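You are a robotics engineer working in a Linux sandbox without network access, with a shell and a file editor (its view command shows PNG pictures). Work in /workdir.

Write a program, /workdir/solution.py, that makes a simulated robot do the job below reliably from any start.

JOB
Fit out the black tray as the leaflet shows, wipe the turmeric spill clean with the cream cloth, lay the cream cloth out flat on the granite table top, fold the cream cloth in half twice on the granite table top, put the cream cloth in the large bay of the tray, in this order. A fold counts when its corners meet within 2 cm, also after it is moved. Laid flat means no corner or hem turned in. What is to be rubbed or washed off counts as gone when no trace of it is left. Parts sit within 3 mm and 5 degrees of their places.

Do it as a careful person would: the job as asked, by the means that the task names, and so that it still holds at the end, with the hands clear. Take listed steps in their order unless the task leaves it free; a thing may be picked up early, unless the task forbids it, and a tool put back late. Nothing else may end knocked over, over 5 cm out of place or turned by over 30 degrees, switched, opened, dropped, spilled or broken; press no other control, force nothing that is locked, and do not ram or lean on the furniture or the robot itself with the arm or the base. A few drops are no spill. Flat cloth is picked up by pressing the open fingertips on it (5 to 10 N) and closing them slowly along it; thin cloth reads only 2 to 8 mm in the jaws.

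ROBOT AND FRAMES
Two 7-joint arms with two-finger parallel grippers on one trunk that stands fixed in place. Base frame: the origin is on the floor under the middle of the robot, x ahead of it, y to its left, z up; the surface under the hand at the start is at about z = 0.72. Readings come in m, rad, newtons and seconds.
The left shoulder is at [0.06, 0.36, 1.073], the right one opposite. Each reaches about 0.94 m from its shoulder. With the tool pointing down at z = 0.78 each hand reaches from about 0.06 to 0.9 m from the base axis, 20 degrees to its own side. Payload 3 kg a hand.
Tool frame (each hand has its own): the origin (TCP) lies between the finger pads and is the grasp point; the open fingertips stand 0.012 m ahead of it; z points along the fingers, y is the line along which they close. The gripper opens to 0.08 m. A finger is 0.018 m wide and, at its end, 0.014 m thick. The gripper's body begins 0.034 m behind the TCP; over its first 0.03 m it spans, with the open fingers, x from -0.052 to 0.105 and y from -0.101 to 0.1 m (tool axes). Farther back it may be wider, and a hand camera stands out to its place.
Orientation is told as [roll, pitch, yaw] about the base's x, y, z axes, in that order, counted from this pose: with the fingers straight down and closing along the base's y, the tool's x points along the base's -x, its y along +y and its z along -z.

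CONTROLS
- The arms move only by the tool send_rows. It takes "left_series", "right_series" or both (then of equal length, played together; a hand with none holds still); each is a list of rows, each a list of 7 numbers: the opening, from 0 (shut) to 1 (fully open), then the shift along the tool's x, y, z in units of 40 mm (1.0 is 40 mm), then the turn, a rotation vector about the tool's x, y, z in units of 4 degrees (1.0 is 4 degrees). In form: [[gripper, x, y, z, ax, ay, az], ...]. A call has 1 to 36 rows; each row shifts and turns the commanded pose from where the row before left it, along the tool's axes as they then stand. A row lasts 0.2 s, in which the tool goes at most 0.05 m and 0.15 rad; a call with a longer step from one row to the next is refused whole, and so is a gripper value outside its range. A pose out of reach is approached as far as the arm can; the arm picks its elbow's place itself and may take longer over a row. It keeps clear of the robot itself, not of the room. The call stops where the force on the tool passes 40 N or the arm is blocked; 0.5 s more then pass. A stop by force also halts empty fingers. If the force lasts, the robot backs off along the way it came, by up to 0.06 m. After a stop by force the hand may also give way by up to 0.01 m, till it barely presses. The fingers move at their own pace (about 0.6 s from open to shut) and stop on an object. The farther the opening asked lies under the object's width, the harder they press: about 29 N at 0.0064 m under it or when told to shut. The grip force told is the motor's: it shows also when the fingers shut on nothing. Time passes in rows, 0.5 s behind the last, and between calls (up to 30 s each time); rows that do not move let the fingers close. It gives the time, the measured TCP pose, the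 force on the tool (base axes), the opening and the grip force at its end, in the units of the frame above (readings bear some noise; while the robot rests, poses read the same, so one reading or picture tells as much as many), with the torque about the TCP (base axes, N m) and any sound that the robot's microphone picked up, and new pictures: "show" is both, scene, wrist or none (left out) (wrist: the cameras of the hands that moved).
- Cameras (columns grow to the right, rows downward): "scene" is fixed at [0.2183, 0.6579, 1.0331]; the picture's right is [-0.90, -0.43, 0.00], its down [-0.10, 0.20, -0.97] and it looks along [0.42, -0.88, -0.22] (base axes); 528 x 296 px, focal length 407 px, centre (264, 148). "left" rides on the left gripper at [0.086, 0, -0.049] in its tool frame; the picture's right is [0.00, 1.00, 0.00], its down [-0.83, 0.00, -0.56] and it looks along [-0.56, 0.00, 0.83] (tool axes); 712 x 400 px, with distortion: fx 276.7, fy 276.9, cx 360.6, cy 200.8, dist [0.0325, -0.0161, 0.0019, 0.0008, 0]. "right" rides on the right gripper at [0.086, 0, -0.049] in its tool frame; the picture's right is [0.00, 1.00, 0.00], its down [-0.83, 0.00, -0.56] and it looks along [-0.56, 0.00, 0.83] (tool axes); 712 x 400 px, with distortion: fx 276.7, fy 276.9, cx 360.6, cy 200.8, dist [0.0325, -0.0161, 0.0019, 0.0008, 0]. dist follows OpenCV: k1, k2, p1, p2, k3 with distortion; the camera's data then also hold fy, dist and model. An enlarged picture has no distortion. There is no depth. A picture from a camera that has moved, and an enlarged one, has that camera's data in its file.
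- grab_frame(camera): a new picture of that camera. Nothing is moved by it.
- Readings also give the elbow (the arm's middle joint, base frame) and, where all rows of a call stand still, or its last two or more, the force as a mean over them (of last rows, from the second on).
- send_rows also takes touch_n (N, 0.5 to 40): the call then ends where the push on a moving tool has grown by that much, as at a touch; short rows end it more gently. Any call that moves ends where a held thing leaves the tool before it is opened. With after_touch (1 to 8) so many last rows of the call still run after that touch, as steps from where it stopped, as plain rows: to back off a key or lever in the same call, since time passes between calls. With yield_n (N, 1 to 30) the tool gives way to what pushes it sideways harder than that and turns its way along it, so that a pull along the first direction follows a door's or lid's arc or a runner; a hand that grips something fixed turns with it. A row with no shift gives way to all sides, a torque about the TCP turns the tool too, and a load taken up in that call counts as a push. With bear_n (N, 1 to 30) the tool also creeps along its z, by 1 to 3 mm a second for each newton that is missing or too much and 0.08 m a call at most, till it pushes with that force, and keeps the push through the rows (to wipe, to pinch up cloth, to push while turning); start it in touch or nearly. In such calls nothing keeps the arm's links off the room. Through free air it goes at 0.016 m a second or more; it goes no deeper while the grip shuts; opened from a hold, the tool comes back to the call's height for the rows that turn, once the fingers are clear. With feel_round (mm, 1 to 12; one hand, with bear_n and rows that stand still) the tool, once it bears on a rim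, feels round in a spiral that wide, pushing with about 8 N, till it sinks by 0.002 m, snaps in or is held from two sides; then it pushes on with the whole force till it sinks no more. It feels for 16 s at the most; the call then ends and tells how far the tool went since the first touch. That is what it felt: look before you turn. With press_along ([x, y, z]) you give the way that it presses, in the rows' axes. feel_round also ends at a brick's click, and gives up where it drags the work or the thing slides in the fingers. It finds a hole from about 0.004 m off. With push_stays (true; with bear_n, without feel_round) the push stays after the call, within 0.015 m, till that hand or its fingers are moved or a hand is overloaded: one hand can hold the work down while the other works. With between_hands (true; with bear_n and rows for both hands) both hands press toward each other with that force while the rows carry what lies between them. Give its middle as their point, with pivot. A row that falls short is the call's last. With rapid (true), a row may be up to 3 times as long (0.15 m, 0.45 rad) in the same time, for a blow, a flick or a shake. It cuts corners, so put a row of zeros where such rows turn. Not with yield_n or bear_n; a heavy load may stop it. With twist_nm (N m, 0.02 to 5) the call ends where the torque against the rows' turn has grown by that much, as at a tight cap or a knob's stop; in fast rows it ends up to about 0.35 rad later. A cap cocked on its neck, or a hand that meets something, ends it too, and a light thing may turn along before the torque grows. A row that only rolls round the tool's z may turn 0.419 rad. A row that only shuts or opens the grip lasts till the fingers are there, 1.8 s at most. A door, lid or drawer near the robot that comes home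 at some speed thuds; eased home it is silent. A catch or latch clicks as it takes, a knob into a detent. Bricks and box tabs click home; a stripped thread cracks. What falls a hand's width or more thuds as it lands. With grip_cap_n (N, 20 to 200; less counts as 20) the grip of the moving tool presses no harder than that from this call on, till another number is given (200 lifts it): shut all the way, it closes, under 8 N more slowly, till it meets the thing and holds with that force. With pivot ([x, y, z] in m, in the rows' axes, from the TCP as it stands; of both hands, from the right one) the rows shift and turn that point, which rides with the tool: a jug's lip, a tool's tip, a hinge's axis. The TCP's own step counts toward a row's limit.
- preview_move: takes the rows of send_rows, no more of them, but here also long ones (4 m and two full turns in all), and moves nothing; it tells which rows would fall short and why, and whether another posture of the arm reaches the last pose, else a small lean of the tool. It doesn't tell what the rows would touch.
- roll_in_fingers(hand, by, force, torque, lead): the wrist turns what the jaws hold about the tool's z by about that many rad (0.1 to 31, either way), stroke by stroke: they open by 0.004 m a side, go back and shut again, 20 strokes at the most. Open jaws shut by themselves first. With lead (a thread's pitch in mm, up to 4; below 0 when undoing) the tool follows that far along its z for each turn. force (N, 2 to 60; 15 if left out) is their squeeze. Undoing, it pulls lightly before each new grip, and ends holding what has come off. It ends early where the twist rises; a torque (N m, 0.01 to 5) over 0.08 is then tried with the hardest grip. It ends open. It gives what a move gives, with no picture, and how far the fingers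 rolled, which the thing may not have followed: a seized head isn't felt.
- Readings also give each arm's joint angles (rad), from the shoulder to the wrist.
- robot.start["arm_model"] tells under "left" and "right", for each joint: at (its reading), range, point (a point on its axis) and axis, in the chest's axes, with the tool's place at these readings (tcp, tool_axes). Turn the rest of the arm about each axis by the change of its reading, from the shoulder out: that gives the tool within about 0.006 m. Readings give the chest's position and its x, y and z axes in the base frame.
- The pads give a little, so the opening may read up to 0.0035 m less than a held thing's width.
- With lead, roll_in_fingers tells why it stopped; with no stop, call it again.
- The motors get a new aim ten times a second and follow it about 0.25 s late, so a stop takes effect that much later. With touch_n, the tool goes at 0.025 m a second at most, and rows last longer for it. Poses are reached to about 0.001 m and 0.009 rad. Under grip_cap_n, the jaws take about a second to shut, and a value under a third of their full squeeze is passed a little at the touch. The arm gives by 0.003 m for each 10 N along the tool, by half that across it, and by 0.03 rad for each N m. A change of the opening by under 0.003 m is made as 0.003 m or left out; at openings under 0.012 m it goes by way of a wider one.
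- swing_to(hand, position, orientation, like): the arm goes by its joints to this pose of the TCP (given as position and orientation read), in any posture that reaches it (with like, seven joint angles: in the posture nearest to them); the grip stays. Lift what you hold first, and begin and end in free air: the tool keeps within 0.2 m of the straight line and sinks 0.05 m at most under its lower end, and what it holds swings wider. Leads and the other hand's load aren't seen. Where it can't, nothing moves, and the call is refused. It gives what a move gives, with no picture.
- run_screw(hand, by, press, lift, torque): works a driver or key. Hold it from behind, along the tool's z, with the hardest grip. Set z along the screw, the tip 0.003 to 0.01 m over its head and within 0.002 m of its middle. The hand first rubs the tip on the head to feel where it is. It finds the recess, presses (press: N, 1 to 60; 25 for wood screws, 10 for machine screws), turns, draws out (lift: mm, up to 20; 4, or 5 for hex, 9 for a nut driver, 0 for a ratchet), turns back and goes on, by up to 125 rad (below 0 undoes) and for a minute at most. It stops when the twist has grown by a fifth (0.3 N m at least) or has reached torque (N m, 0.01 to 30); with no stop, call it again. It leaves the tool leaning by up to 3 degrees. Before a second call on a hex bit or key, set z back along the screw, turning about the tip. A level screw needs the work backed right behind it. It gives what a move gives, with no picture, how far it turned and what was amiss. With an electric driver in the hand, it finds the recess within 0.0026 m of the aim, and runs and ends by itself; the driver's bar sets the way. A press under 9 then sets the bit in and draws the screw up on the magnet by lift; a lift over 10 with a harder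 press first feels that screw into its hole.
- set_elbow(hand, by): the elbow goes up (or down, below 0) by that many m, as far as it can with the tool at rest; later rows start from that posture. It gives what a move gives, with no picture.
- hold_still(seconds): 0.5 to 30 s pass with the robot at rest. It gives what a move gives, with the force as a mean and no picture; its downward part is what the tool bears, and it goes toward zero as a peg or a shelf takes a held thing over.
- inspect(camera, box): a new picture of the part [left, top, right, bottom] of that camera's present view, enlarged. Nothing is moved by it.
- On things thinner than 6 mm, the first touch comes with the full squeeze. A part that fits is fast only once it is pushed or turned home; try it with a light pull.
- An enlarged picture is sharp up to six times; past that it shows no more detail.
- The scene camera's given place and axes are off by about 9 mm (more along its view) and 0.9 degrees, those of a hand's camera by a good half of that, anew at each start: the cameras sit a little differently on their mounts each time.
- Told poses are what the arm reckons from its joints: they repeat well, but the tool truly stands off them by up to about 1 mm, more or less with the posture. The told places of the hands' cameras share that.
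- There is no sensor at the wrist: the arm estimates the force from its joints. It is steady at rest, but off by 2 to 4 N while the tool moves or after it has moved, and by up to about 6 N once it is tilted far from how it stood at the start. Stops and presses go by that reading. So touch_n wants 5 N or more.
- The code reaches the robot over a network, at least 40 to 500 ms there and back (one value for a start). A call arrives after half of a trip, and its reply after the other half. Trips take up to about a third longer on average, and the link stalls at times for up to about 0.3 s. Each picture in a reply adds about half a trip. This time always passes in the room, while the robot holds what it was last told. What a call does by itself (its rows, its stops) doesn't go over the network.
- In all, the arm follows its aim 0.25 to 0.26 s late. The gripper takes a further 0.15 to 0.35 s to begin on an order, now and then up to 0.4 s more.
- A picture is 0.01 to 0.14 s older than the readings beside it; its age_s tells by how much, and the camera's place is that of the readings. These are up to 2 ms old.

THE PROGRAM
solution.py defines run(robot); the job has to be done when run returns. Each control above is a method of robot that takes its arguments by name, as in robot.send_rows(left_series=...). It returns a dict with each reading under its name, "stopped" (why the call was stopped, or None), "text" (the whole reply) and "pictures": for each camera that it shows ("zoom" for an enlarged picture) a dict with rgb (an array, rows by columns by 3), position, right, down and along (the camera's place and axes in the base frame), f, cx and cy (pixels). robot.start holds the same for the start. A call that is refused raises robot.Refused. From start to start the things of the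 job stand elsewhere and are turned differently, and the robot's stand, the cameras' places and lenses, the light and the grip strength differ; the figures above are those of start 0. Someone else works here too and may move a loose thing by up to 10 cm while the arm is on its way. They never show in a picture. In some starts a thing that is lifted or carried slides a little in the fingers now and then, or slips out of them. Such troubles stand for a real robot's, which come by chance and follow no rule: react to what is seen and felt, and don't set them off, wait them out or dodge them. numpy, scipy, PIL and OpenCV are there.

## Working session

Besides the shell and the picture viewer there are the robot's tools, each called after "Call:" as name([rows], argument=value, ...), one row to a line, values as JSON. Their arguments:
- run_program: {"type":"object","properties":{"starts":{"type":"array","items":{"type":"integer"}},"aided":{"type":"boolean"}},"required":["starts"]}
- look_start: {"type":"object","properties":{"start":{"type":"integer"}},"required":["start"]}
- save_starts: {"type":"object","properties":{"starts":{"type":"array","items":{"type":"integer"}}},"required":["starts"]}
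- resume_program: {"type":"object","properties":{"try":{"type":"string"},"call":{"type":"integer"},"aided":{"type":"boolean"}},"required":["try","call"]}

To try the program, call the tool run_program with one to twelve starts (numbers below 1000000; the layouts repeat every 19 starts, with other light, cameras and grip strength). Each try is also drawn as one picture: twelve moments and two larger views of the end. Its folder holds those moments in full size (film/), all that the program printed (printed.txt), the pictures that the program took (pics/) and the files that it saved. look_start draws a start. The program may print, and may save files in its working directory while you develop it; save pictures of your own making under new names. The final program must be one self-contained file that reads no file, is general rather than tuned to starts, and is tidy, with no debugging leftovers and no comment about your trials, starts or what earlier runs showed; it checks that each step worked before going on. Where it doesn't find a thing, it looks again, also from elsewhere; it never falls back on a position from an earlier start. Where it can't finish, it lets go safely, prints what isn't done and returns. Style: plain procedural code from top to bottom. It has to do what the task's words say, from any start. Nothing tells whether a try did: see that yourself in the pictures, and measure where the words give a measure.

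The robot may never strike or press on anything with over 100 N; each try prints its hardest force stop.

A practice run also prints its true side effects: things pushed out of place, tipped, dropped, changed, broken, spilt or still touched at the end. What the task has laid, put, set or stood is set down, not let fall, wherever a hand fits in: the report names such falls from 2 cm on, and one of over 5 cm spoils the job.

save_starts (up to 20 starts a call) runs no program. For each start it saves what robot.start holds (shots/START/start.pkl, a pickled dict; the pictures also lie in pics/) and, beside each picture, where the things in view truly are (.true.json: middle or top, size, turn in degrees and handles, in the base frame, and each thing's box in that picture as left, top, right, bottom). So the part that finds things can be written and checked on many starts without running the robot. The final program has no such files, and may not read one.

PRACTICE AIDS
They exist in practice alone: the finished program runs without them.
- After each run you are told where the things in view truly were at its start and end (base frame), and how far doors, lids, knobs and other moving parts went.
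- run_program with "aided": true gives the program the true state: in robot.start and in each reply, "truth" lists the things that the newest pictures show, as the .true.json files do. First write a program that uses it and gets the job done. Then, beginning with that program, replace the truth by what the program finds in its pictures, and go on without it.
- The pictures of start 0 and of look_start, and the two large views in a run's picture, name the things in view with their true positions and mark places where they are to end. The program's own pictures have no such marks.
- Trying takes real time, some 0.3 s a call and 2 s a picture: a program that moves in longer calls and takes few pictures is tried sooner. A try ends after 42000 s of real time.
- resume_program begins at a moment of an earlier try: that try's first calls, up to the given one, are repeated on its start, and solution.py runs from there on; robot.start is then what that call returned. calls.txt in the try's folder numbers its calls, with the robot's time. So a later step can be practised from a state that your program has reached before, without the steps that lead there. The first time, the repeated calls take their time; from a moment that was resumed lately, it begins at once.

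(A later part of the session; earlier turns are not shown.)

```bash
cd /workdir && wc -l src/*.py && cat src/10_base.py src/20_find.py
```

```text
  374 src/10_base.py
  296 src/20_find.py
  358 src/30_parts.py
  202 src/40_see.py
  287 src/50_cloth.py
  279 src/60_fold.py
   30 src/90_run.py
 1826 total
"""Fit out the tray, wipe up the spill, then spread, fold and stow the cloth."""

import re

import cv2
import numpy as np
from scipy import ndimage
from scipy.optimize import least_squares
from scipy.spatial.transform import Rotation

HANDS = ("left", "right")
SIDE = {"left": 1.0, "right": -1.0}
OTHER = {"left": "right", "right": "left"}
TABLE = 0.72                # height of the table top
TIP = 0.012                 # fingertips ahead of the TCP
JAW = 0.08                  # full opening
TRAVEL = TABLE + 0.16       # TCP height that clears everything but the leaflet
HOVER = TABLE + 0.075       # TCP height that clears the cloth
UP = np.array([0.0, 0.0, 1.0])

state = {}                  # the robot, its last reading and what has been seen so far


# ---------------------------------------------------------------- geometry

def unit(vector):
    vector = np.asarray(vector, float)
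    return vector / max(np.linalg.norm(vector), 1e-9)


def heading(vector):
    return float(np.arctan2(vector[1], vector[0]))


def direction(angle):
    return np.array([np.cos(angle), np.sin(angle)])


def left_of(vector):
    return np.array([-vector[1], vector[0]])


def wrap(angle, period=2 * np.pi):
    return (angle + period / 2) % period - period / 2


def at(xy, z):
    return np.array([xy[0], xy[1], z], float)


def spin(yaw):
    return Rotation.from_euler("z", yaw).as_matrix()


def tool(yaw=0.0, lean=0.0):
    """Tool axes: fingers down, leant so that the camera rises, then turned by yaw."""
    return spin(yaw) @ Rotation.from_euler("y", lean).as_matrix() @ np.diag([-1.0, 1.0, -1.0])


def tipped(axes, way, angle):
    """Tool axes with the wrist tipped over toward a direction on the table."""
    return Rotation.from_rotvec(angle * at(left_of(way), 0)).as_matrix() @ axes


def tips_at(point, axes):
    """The pose that brings the middle of the fingertips to a point."""
    return point - TIP * axes[:, 2], axes


def tool_yaw(axes):
    return heading(axes[:, 1]) - np.pi / 2


def shoulder(hand):
    return np.array([0.06, 0.36 * SIDE[hand], 1.073])


def wrist_twist(hand, position, yaw):
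    """How far the last joint stands from the middle of its range."""
    return wrap(yaw - heading(at(position, 0) - shoulder(hand)) + SIDE[hand] * np.pi / 4)


def reachable(hand, position, axes):
    to_flange = position - 0.207 * axes[:, 2] - shoulder(hand)
    along = to_flange @ axes[:, 2]
    across = np.linalg.norm(to_flange - along * axes[:, 2])
    stretch = np.hypot(along, across - 0.088)
    return 0.2 < stretch < 0.705 and abs(wrist_twist(hand, position, tool_yaw(axes))) < 2.55


def easy_yaw(hand, position, yaw):
    """Of a yaw and its opposite, the one that is easier on the wrist."""
    return min((yaw, yaw + np.pi), key=lambda y: abs(wrist_twist(hand, position, y)))


# ---------------------------------------------------------------- motion

def pose(hand):
    reading = state["reading"]
    turn = Rotation.from_euler("xyz", reading[hand + "_orientation"]).as_matrix()
    return np.array(reading[hand + "_position"], float), turn @ tool()


def opening(hand):
    return state["reading"][hand + "_grip_width"]


def holds_cloth(hand):
    return 0.001 < opening(hand) < 0.016


def make_rows(hand, track):
    position, axes = pose(hand)
    rows = []
    for point in track:
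        if len(point) > 2:
            state["grip"][hand] = point[2]
        shift = axes.T @ (point[0] - position) / 0.04
        turn = np.degrees(Rotation.from_matrix(axes.T @ point[1]).as_rotvec()) / 4
        grip = float(np.clip(state["grip"][hand] / JAW, 0, 1))
        rows.append([grip] + shift.tolist() + turn.tolist())
        position, axes = point[:2]
    return rows


def play(tracks, **options):
    """Take each hand through its list of (position, axes[, opening]), one pose a row."""
    while all(tracks.values()):
        series = {hand + "_series": make_rows(hand, track[:36]) for hand, track in tracks.items()}
        reading = state["reading"] = state["robot"].send_rows(**series, **options)
        done = 36
        if slip := re.search(r"row (\d+).*held thing left", reading["stopped"] or ""):
            # A pleat that only settles in the jaws stops the call too; then the rest is played.
            state["reading"] = state["robot"].hold_still(seconds=0.5)
            if not all(holds_cloth(hand) for hand in tracks if state["grip"][hand] == 0):
                return False
            done = min(reversed(range(int(slip[1]))), key=lambda row: sum(
                np.linalg.norm(track[row][0] - pose(hand)[0]) for hand, track in tracks.items()))
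        elif reading["stopped"] or "out of reach" in reading["text"]:
            return False
        tracks = {hand: track[done:] for hand, track in tracks.items()}
    return True


def between(hand, start, goal, shares):
    """Poses on the straight way between two poses; the wrist turns within its range."""
    yaws = [tool_yaw(axes) for _, axes in (start, goal)]
    bearings = [heading(position - shoulder(hand)) for position, _ in (start, goal)]
    turn = (wrist_twist(hand, goal[0], yaws[1]) + bearings[1]
            - wrist_twist(hand, start[0], yaws[0]) - bearings[0])
    tilt = Rotation.from_matrix((spin(turn) @ start[1]).T @ goal[1]).as_rotvec()
    poses = [(start[0] + share * (goal[0] - start[0]),
              spin(share * turn) @ start[1] @ Rotation.from_rotvec(share * tilt).as_matrix())
             for share in shares]
    return poses, abs(turn) + np.linalg.norm(tilt)


def follow(paths, speed=0.2, settle=0, **options):
    """Take the hands together through equally many waypoints (position, axes)."""
    tracks = {hand: [pose(hand)] for hand in paths}
    for goals in zip(*paths.values()):
        count = 1
        for hand, goal in zip(paths, goals):
            start = tracks[hand][-1]
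            count = max(count, np.linalg.norm(goal[0] - start[0]) / (0.2 * speed),
                        between(hand, start, goal, [])[1] / 0.14)
        count = int(np.ceil(count))
        for hand, goal in zip(paths, goals):
            shares = np.arange(1, count + 1) / count
            tracks[hand] += between(hand, tracks[hand][-1], goal, shares)[0]
    return play({hand: track[1:] + track[-1:] * settle for hand, track in tracks.items()},
                **options)


def move(hand, position, axes=None, speed=0.2, **options):
    axes = pose(hand)[1] if axes is None else axes
    return follow({hand: [(np.asarray(position, float), axes)]}, speed, **options)


def rise(hand, height, speed=0.2):
    position = pose(hand)[0]
    if position[2] < height - 0.005:
        move(hand, at(position, height), speed=speed)


def set_jaws(hands, width, rows=3, **options):
    """Change the opening evenly over some rows, with the hands at rest."""
    tracks = {}
    for hand in hands:
        widths = np.linspace(opening(hand), width, rows + 1)[1:].tolist() + [width] * 2
        tracks[hand] = [(*pose(hand), w) for w in widths]
    return play(tracks, **options)


# ---------------------------------------------------------------- cameras

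def make_view(picture, mount, grey):
    """A picture with its corrected camera; colours are scaled so that the granite reads 1."""
    axes = np.array([picture["right"], picture["down"], picture["along"]], float).T
    matrix = np.array([[picture["f"], 0, picture["cx"]],
                       [0, picture.get("fy", picture["f"]), picture["cy"]], [0, 0, 1.0]])
    return {"rgb": (picture["rgb"] / grey).astype(np.float32),
            "position": np.array(picture["position"], float) + axes @ mount[:3],
            "axes": axes @ Rotation.from_rotvec(mount[3:6]).as_matrix(),
            "matrix": matrix, "dist": np.array(picture.get("dist", np.zeros(5)), float)}


def hand_view(hand, picture):
    view = make_view(picture, state["mount"][hand], state["grey"][hand])
    position, axes = pose(OTHER[hand])
    body = position + box_corners((-0.055, -0.105, -0.2), (0.11, 0.105, -0.03)) @ axes.T
    view["clear"] = ~(finger_shade(view, "left") | finger_shade(view, "right")
                      | silhouette(view, body))
    return view


def look(hand):
    return hand_view(hand, state["robot"].grab_frame(camera=hand)["pictures"][hand])


def project(view, points):
    local = (np.asarray(points) - view["position"]) @ view["axes"]
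    depth = np.maximum(local[..., 2], 1e-3)
    x, y = local[..., 0] / depth, local[..., 1] / depth
    square = np.minimum(x * x + y * y, 3.0)
    k1, k2, p1, p2 = view["dist"][:4]
    radial = 1 + k1 * square + k2 * square ** 2
    u, v = np.clip(x, -2, 2), np.clip(y, -2, 2)
    x = x * radial + 2 * p1 * u * v + p2 * (square + 2 * u * u)
    y = y * radial + p1 * (square + 2 * v * v) + 2 * p2 * u * v
    matrix = view["matrix"]
    return np.stack([x * matrix[0, 0] + matrix[0, 2], y * matrix[1, 1] + matrix[1, 2]], -1)


def cast(view, pixels, z):
    """Where the rays through some pixels meet the level z."""
    pixels = np.asarray(pixels, float).reshape(-1, 1, 2)
    flat = cv2.undistortPoints(pixels, view["matrix"], view["dist"]).reshape(-1, 2)
    rays = np.c_[flat, np.ones(len(flat))] @ view["axes"].T
    reach = (z - view["position"][2]) / np.minimum(rays[:, 2], -1e-3)
    return view["position"] + rays * reach[:, None]


def make_grid(centre, half, step):
    """A map of part of the table: rows run along x, columns along y."""
    half = np.ones(2) * half
    return {"origin": np.asarray(centre[:2], float) - half, "step": step,
            "shape": tuple(np.round(2 * half / step).astype(int) + 1)}


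def to_world(grid, cells):
    return grid["origin"] + np.asarray(cells, float) * grid["step"]


def to_cells(grid, points):
    return (np.asarray(points, float)[..., :2] - grid["origin"]) / grid["step"]


def grid_points(grid):
    return to_world(grid, np.moveaxis(np.indices(grid["shape"]), 0, -1))


def sample(view, points):
    """The colours at an array of world points, and which of these points are in sight."""
    pixels = project(view, points).astype(np.float32)
    clear = view.get("clear", np.ones(view["rgb"].shape[:2], bool)).astype(np.float32)
    seen = cv2.remap(clear, pixels, None, cv2.INTER_LINEAR) > 0.99
    return cv2.remap(view["rgb"], pixels, None, cv2.INTER_LINEAR), seen


def top_view(view, grid, z=TABLE):
    return sample(view, np.dstack([grid_points(grid), np.full(grid["shape"], z)]))


def box_corners(low, high):
    return np.array([[x, y, z] for x in (low[0], high[0]) for y in (low[1], high[1])
                     for z in (low[2], high[2])])


def silhouette(view, corners):
    """The pixels covered by the convex body with these corners."""
    mask = np.zeros(view["rgb"].shape[:2], np.uint8)
    edges = np.linspace(corners[:, None], corners[None], 12).reshape(-1, 3)
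    ahead = edges[(edges - view["position"]) @ view["axes"][:, 2] > 0.02]
    if len(ahead):
        pixels = np.clip(project(view, ahead), -20000, 20000).astype(np.int32)
        cv2.fillConvexPoly(mask, cv2.convexHull(pixels), 1)
    return mask > 0


def finger_shade(view, hand):
    """The pixels that a hand's own fingers cover."""
    position, axes = pose(hand)
    inner = opening(hand) / 2
    finger = np.vstack([box_corners((-0.011, inner - 0.001, -0.012), (0.011, inner + 0.017, 0.013)),
                        box_corners((-0.012, inner, -0.032), (0.012, inner + 0.028, -0.022))])
    return np.logical_or(*[silhouette(view, position + (finger * [1, side, 1]) @ axes.T)
                           for side in (1, -1)])


def blobs(mask, least=1):
    """The connected patches of a mask with at least so many pixels, largest first."""
    labels, _ = ndimage.label(mask, np.ones((3, 3)))
    sizes = np.bincount(labels.ravel())[1:]
    return [labels == i + 1 for i in np.argsort(-sizes)[:12] if sizes[i] >= least]


def morph(mask, operation, radius):
    disc = cv2.getStructuringElement(cv2.MORPH_ELLIPSE, (2 * radius + 1, 2 * radius + 1))
    return cv2.morphologyEx(mask.astype(np.uint8), operation, disc) > 0


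def blur(image, sigma):
    return cv2.GaussianBlur(image.astype(np.float32), (0, 0), sigma)


def match_speckle(views, grid):
    """Pixel pairs that show the same speck of granite in two views."""
    maps = []
    for view in views:
        rgb, seen = top_view(view, grid)
        grey = rgb.mean(2) / np.median(rgb[seen])
        maps.append((blur(grey, 1) - blur(grey, 5), seen))
    half, slack = 18, 24
    reach = half + slack
    pairs = []
    for row in range(reach, grid["shape"][0] - reach, 24):
        for column in range(reach, grid["shape"][1] - reach, 24):
            patch = np.s_[row - half:row + half + 1, column - half:column + half + 1]
            around = np.s_[row - reach:row + reach + 1, column - reach:column + reach + 1]
            if not all(seen[patch].all() for _, seen in maps) or maps[0][0][patch].std() > 0.09:
                continue
            score = cv2.matchTemplate(maps[1][0][around], maps[0][0][patch], cv2.TM_CCOEFF_NORMED)
            i, j = np.unravel_index(score.argmax(), score.shape)
            if score[i, j] < 0.5 or min(i, j) == 0 or max(i, j) == 2 * slack:
                continue
            fine = [0.5 * (a - c) / (a - 2 * b + c - 1e-9)
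                    for a, b, c in (score[i - 1:i + 2, j], score[i, j - 1:j + 2])]
            cells = [(row, column), (row + i - slack + fine[0], column + j - slack + fine[1])]
            pairs.append([project(view, at(to_world(grid, cell), TABLE))
                          for view, cell in zip(views, cells)])
    return np.array(pairs).reshape(-1, 2, 2)


def fit_mount(pictures, centre):
    """The shift and turn of a camera on its mount, and the granite's colour in it."""
    grid = make_grid(centre, 0.3, 0.001)
    views = [make_view(picture, np.zeros(6), 1.0) for picture in pictures]
    matches = {(a, b): match_speckle((views[a], views[b]), grid)
               for b in range(len(views)) for a in range(b)}
    matches = {key: pairs for key, pairs in matches.items() if len(pairs)}
    if sum(len(pairs) for pairs in matches.values()) < 40:
        raise RuntimeError("the hand cameras show too little of the table to be calibrated")
    # Unknown are the mount, the table's height and the arm's own small error in each view.
    spread = np.array([0.005] * 3 + [0.007] * 3 + [0.001]
                      + ([0.0005] * 3 + [0.0015] * 3) * len(pictures))

    def misfit(guess):
        trial = [make_view({**picture, "rgb": np.zeros(3)}, guess[:6] + error, 1.0)
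                 for picture, error in zip(pictures, guess[7:].reshape(-1, 6))]
        z = TABLE + guess[6]
        gaps = [(cast(trial[a], pairs[:, 0], z) - cast(trial[b], pairs[:, 1], z))[:, :2].ravel()
                for (a, b), pairs in matches.items()]
        return np.r_[weights * np.concatenate(gaps) / 0.0007, guess / spread], np.concatenate(gaps)

    guess, weights = np.zeros(len(spread)), 0.05
    for tolerance in (0.004, 0.002, 0.001, 0.0005, 0.0005):
        guess = least_squares(lambda g: misfit(g)[0], guess, x_scale=spread, max_nfev=4).x
        weights = 1 / (1 + (misfit(guess)[1] / tolerance) ** 2)
    guess[:3] -= guess[6] * views[0]["axes"][2]
    rgb, seen = top_view(views[0], make_grid((0.55, 0.0), (0.15, 0.45), 0.003))
    colours = rgb[seen]
    level = colours.sum(1) / np.median(colours.sum(1))
    return guess[:6], np.median(colours[abs(level - 1) < 0.25], axis=0)


# ---------------------------------------------------------------- finding rigid things

# For each part: its size, how deep the fingertips take it, its seat in the tray's frame, and
# how far off the seat it may look. The pins centre the rack and the ring centres the tub.
# The tray's frame lies on the table under its middle, with x pointing to the small bay.
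PARTS = {
    "rack": {"size": (0.110, 0.052, 0.028), "depth": 0.008,
             "seat": (0.115, 0.037, 0.004), "play": 0.0035},
    "tub": {"size": (0.052, 0.052, 0.044), "depth": 0.015,
            "seat": (0.115, -0.063, 0.004), "play": 0.0035},
    "scourer": {"size": (0.095, 0.050, 0.020), "depth": 0.014,
                "seat": (0.115, 0.037, 0.032), "play": 0.0022},
}
TRAY_SIZE = np.array([0.32, 0.21, 0.026])
TRAY_RIM = np.array([0.1587, 0.104, 0.023])
LARGE_BAY, BAY_SIZE = np.array([-0.0425, 0.0, 0.004]), np.array([0.229, 0.202])
PINS = np.array([[0.115, 0.077, 0.015], [0.115, -0.003, 0.015]])
RING, RING_RADIUS = np.array([0.115, -0.063, 0.014]), 0.0308
LEAFLET_HALF, LEAFLET_SLOPE, LEAFLET_DEPTH, LEAFLET_HEIGHT = 0.21, 0.5, 0.195, 0.265

# Hue range in degrees, least saturation, least brightness.
COLOURS = {"rack": (40, 56, 0.45, 0.25), "tub": (66, 100, 0.38, 0.6),
           "scourer": (104, 150, 0.28, 0.12), "red": (335, 368, 0.45, 0.25)}


def hsv_of(rgb):
    return np.moveaxis(cv2.cvtColor(blur(rgb, 0.8), cv2.COLOR_RGB2HSV), 2, 0)


def coloured(rgb, name):
    hue, saturation, value = hsv_of(rgb)
    low, high, least_saturation, least_value = COLOURS[name]
    return ((hue - low) % 360 < high - low) & (saturation > least_saturation) & (value > least_value)


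def frame_on_table(xy, yaw):
    return at(xy, TABLE), spin(yaw)


def placed(frame, points):
    return frame[0] + np.asarray(points) @ frame[1].T


def within(frame, points):
    return (np.asarray(points) - frame[0]) @ frame[1]


def circle(radius, z=0.0, count=48):
    angles = np.arange(count) * 2 * np.pi / count
    return np.c_[radius * np.cos(angles), radius * np.sin(angles), np.full(count, z)]


def standing_box(size, margin=0.0):
    half = np.array(size[:2]) / 2 + margin
    return box_corners((-half[0], -half[1], 0), (half[0], half[1], size[2] + margin))


def find_leaflet(views):
    """The frame at the middle of the leaflet's front edge, with x pointing into it."""
    grid = make_grid((0.87, 0.0), (0.15, 0.6), 0.002)
    edge = np.zeros(grid["shape"], bool)
    for view in views:
        rgb, seen = top_view(view, grid)
        _, saturation, value = hsv_of(rgb)
        white = morph(seen & (value > 1.4) & (saturation < 0.125), cv2.MORPH_CLOSE, 1)
        for patch in blobs(white, 600):
            edge |= patch & (np.cumsum(patch, 0) == 1) & np.roll(seen, 2, 0)
    edge = to_world(grid, np.argwhere(edge.T)[:, ::-1])
    lines = [np.polyfit((a[1], b[1]), (a[0], b[0]), 1)
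             for a in edge[::10] for b in edge[::10] if b[1] - a[1] > 0.1]
    edge = max((edge[abs(np.polyval(line, edge[:, 1]) - edge[:, 0]) < 0.004] for line in lines),
               key=len, default=edge[:0])
    edge = max((edge[abs(edge[:, 1] - y) < LEAFLET_HALF + 0.01] for y in edge[:, 1]),
               key=len, default=edge)
    if len(edge) < 100 or np.ptp(edge[:, 1]) < 1.7 * LEAFLET_HALF:
        return None
    slope, offset = np.polyfit(edge[:, 1], edge[:, 0], 1)
    middle = (edge[0, 1] + edge[-1, 1]) / 2
    return frame_on_table((slope * middle + offset - 0.003, middle), -np.arctan(slope))


def leaflet_shade(view, margin=0.0):
    corners = [(x, side * (LEAFLET_HALF + margin), z) for side in (1, -1) for x, z in
               ((-margin, 0), (LEAFLET_DEPTH + margin, 0),
                (LEAFLET_SLOPE * LEAFLET_HEIGHT - margin, LEAFLET_HEIGHT + margin))]
    return silhouette(view, placed(state["leaflet"], corners))


def leaflet_gap(points):
    """How far each point lies outside the leaflet and its stand."""
    x, y, z = np.moveaxis(within(state["leaflet"], points), -1, 0)
    front = (LEAFLET_SLOPE * z - x) / np.hypot(1, LEAFLET_SLOPE)
    return np.max([front, abs(y) - LEAFLET_HALF - 0.005, z - LEAFLET_HEIGHT], axis=0)


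def box_gap(frame, size, points):
    """How far each point lies outside a box that stands on a frame."""
    half = np.array(size) / 2
    return (abs(within(frame, points) - half * UP) - half).max(-1)


def brightness(view, points):
    rgb, seen = sample(view, np.asarray(points)[None])
    return np.where(seen[0], rgb[0].mean(1), np.nan)


def find_tray(view):
    """The tray's frame, roughly, from its dark outline and the ring or rack in its small bay."""
    grid = make_grid((0.62, -0.15), (0.38, 0.65), 0.002)
    rgb, seen = top_view(view, grid, TABLE + 0.018)
    _, saturation, value = hsv_of(rgb)
    dark = (value < 0.62) & (saturation < 0.3)
    mask = dark | (saturation > 0.3) if state["seated"] else dark
    mask = ndimage.binary_fill_holes(morph(mask & seen, cv2.MORPH_CLOSE, 2))
    for patch in blobs(morph(mask, cv2.MORPH_OPEN, 12), 10000):
        centre, sides, angle = cv2.minAreaRect(np.argwhere(patch).astype(np.float32))
        misfit = np.abs(np.sort(sides)[::-1] * grid["step"] - TRAY_SIZE[:2]).max()
        if misfit > 0.045 or dark[patch & ~morph(patch, cv2.MORPH_ERODE, 3)].mean() < 0.55:
            continue
        yaw = np.radians(angle + (90 if sides[0] < sides[1] else 0))
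        frames = [frame_on_table(to_world(grid, centre), yaw + turn) for turn in (0, np.pi)]
        if state["seated"]:
            to_rack = (np.argwhere(coloured(rgb, "rack") & patch) - centre).sum(0)
            return max(frames, key=lambda frame: frame[1][:2, 0] @ to_rack)
        disc = RING + np.vstack([circle(radius) for radius in np.arange(0.01, 0.034, 0.002)])
        ridges = {**view, "rgb": cv2.morphologyEx(view["rgb"], cv2.MORPH_TOPHAT, np.ones((7, 7)))}
        return max(frames, key=lambda frame: np.nansum(brightness(ridges, placed(frame, disc)) ** 2))
    return None


def refine_tray(view, tray):
    """The tray's frame from a close view of its pins and ring."""
    grid = make_grid(placed(tray, PINS[1]), 0.15, 0.0005)
    rgb, seen = top_view(view, grid, TABLE + PINS[0, 2])
    grey = np.log(np.clip(rgb.mean(2), 0.25, 1.0))
    radii = np.hypot(*(np.indices((151, 151)) - 75)) * grid["step"]

    def contrast(light, dark):
        kernel = light / light.sum() - dark / dark.sum()
        return np.where(seen, cv2.filter2D(grey, -1, kernel.astype(np.float32)), -1)

    def peak(score, near, radius):
        close = np.linalg.norm(grid_points(grid) - near[:2], axis=2) < radius
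        best = score[close].max()
        top = blobs(close & (score > 0.9 * best)) if best > 0.15 else []
        return to_world(grid, np.argwhere(top[0]).mean(0)) if top else None

    ring_score = contrast(abs(radii - RING_RADIUS + 0.001) < 0.001,
                          abs(radii - RING_RADIUS - 0.001) < 0.001)
    pin_score = contrast(radii < 0.0035, abs(radii - 0.0055) < 0.0015)
    ring = peak(ring_score, placed(tray, RING), 0.025)
    if ring is None:
        return None
    shift = at(ring - placed(tray, RING)[:2], 0)
    pins = [peak(pin_score, placed(tray, pin) + shift, 0.012) for pin in PINS]
    if any(pin is None for pin in pins):
        return None
    found = np.array(pins + [cast(view, project(view, at(ring, TABLE + PINS[0, 2])),
                                  TABLE + RING[2])[0, :2]])
    model = np.vstack([PINS, RING])
    yaw = heading(found[0] - found[2]) - np.pi / 2
    origins = found - (model @ spin(yaw).T)[:, :2]
    log("tray", origins, np.degrees(yaw))
    if np.abs(origins - origins.mean(0)).max() > 0.002:
        return None
    return frame_on_table(origins.mean(0), yaw)


def tray_by_rack(view, tray):
    """The tray's frame from the rack, once that hides the pins."""
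    seat = placed(tray, PARTS["rack"]["seat"])
    rack = find_part(view, "rack", seat[2])
    return rack and (at(tray[0] + 0.7 * (rack[0] - seat), TABLE), tray[1])


def rim_gaps(view, tray, slack):
    """How far the dark edge lies outside the tray's rim at points round it, and how each
    of these gaps changes as the tray is shifted and turned."""
    offsets = np.arange(-slack, slack, 0.0004)
    rates, gaps = [], []
    for along, out, side in ((0, 1, 1), (0, 1, -1), (1, 0, 1), (1, 0, -1)):
        normal = side * np.eye(3)[out]
        if within(tray, view["position"]) @ normal > TRAY_RIM[out]:
            continue
        rim = np.tile((normal + UP) * TRAY_RIM, (60, 1))
        rim[:, along] = np.linspace(-1, 1, 60) * (TRAY_RIM[along] - 0.025)
        rgb, seen = sample(view, placed(tray, rim[:, None] + offsets[:, None] * normal))
        grey = np.log(np.clip(ndimage.gaussian_filter(rgb.max(2), (0.8, 1.5)), 0.25, 0.9))
        rising = np.gradient(grey, axis=1)
        edges = ((rising == ndimage.maximum_filter1d(rising, 13)) & (rising > 0.04)
                 & (ndimage.minimum_filter1d(grey, 17) < np.log(0.42))
                 & ndimage.minimum_filter1d(seen, 9, mode="constant"))
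        for point, edge in zip(rim, edges):
            if edge.any():
                rates.append([normal[0], normal[1], left_of(point) @ normal[:2]])
                gaps.append(offsets[edge][-1])
    return np.reshape(rates, (-1, 3)), np.array(gaps)


def fit_rim(view, tray):
    """The tray's frame from a view above it; None if its rim is not near the given frame."""
    for slack in (0.022, 0.007):
        rates, gaps = rim_gaps(view, tray, slack)
        if len(gaps) < 20:
            return None
        change = np.zeros(3)
        for scale in (0.005, 0.002, 0.0007):
            change = least_squares(lambda c: rates @ c - gaps, change, loss="cauchy", f_scale=scale).x
        tray = placed(tray, at(change, 0)), tray[1] @ spin(change[2])
    agree = abs(rates @ change - gaps) < 0.0015
    log("rim", tray[0], round(np.degrees(heading(tray[1][:, 0])), 2), abs(rates[agree, :2]).sum(0), len(gaps))
    return tray if agree.mean() > 0.6 and abs(rates[agree, :2]).sum(0).min() >= 8 else None


def tray_in_place(view):
    """Whether a view from above the tray shows its rim about where it was."""
    rates, gaps = rim_gaps(view, state["tray"], 0.008)
    log("in place", abs(rates[:, :2]).sum(0))
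    return abs(rates[:, :2]).sum(0).min() >= 6


def part_model(name, view, frame):
    """Points whose outline is that of the part's coloured patch."""
    if name == "rack":
        return standing_box(PARTS[name]["size"])
    if name == "scourer":
        round_off = 0.004
        core = standing_box(np.array(PARTS[name]["size"]) - 2 * round_off) + round_off * UP
        ball = [unit(step - 1) for step in np.indices((3, 3, 3)).reshape(3, -1).T]
        return (core[:, None] + round_off * np.array(ball)).reshape(-1, 3)
    # The soap lies a little under the tub's rim, which hides its near side.
    radius, rim, soap = 0.023, PARTS[name]["size"][2], 0.040
    eye = within(frame, view["position"])
    visible = []
    for level, other in ((rim, soap), (soap, rim)):
        points = circle(radius, level, 72)
        crossing = eye + (points - eye) * (other - eye[2]) / (level - eye[2])
        visible.append(points[np.linalg.norm(crossing[:, :2], axis=1) <= radius])
    return np.vstack(visible)


def fit_outline(view, patch, name, frame, freedom):
    """Shift and turn a frame, by about `freedom` at most, till the part covers the patch."""
    ways = circle(1.0, count=72)[:, :2]
    pixels = np.argwhere(patch & ~morph(patch, cv2.MORPH_ERODE, 1) | patch & border(patch))[:, ::-1]
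    spans = pixels @ ways.T
    outermost = pixels[spans.argmax(0)]
    hidden = morph(~view["clear"] | border(patch), cv2.MORPH_DILATE, 3)
    cut = hidden[outermost[:, 1], outermost[:, 0]]
    top = PARTS[name]["size"][2] * UP
    model = part_model(name, view, frame)
    spread = np.r_[freedom, 0.5]

    def moved(change):
        axes = frame[1] @ Rotation.from_rotvec(change[3:6]).as_matrix()
        return placed(frame, top + change[:3]) - axes @ top, axes

    def misfit(change):
        gap = (project(view, placed(moved(change), model)) @ ways.T).max(0) + change[6] - spans.max(0)
        return np.r_[np.where(cut, np.minimum(gap, 0), gap), change / spread]

    fit = least_squares(misfit, np.zeros(7), x_scale=spread, loss="soft_l1",
                        bounds=(-4 * spread, 4 * spread))
    result = moved(fit.x)
    metres_per_pixel = np.linalg.norm(result[0] - view["position"]) / view["matrix"][0, 0]
    return result, float(np.sqrt(np.mean(fit.fun[:72] ** 2)) * metres_per_pixel), cut.mean()


def border(image):
    return np.pad(np.zeros(np.array(image.shape[:2]) - 2, bool), 1, constant_values=True)


def part_patches(view, name):
    mask = morph(coloured(view["rgb"], name) & view["clear"], cv2.MORPH_CLOSE, 2)
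    return blobs(morph(mask, cv2.MORPH_OPEN, 1), 120)


def find_part(view, name, level=TABLE):
    """The frame under a part that stands upright on about the given level."""
    size = PARTS[name]["size"]
    best, least = None, 0.004
    for patch in part_patches(view, name)[:4]:
        pixels = np.argwhere(patch)[:, ::-1]
        points = cast(view, pixels, level + size[2])[:, :2]
        centre, sides, angle = cv2.minAreaRect(points.astype(np.float32))
        if leaflet_shade(view)[patch].all() and within(state["leaflet"], at(centre, 0))[0] > -0.02:
            continue
        frame = at(centre, level), spin(np.radians(angle + (90 if sides[0] < sides[1] else 0)))
        frame, error, cut = fit_outline(view, patch, name, frame,
                                        (0.03, 0.03, 1e-5, 1e-4, 1e-4, 1e-4 if name == "tub" else 0.3))
        log("  part", name, frame[0], round(np.degrees(heading(frame[1][:, 0])), 1), round(error * 1000, 2), round(cut, 2))
        if error < least and cut < 0.35:
            best, least = frame, error
    return best
```

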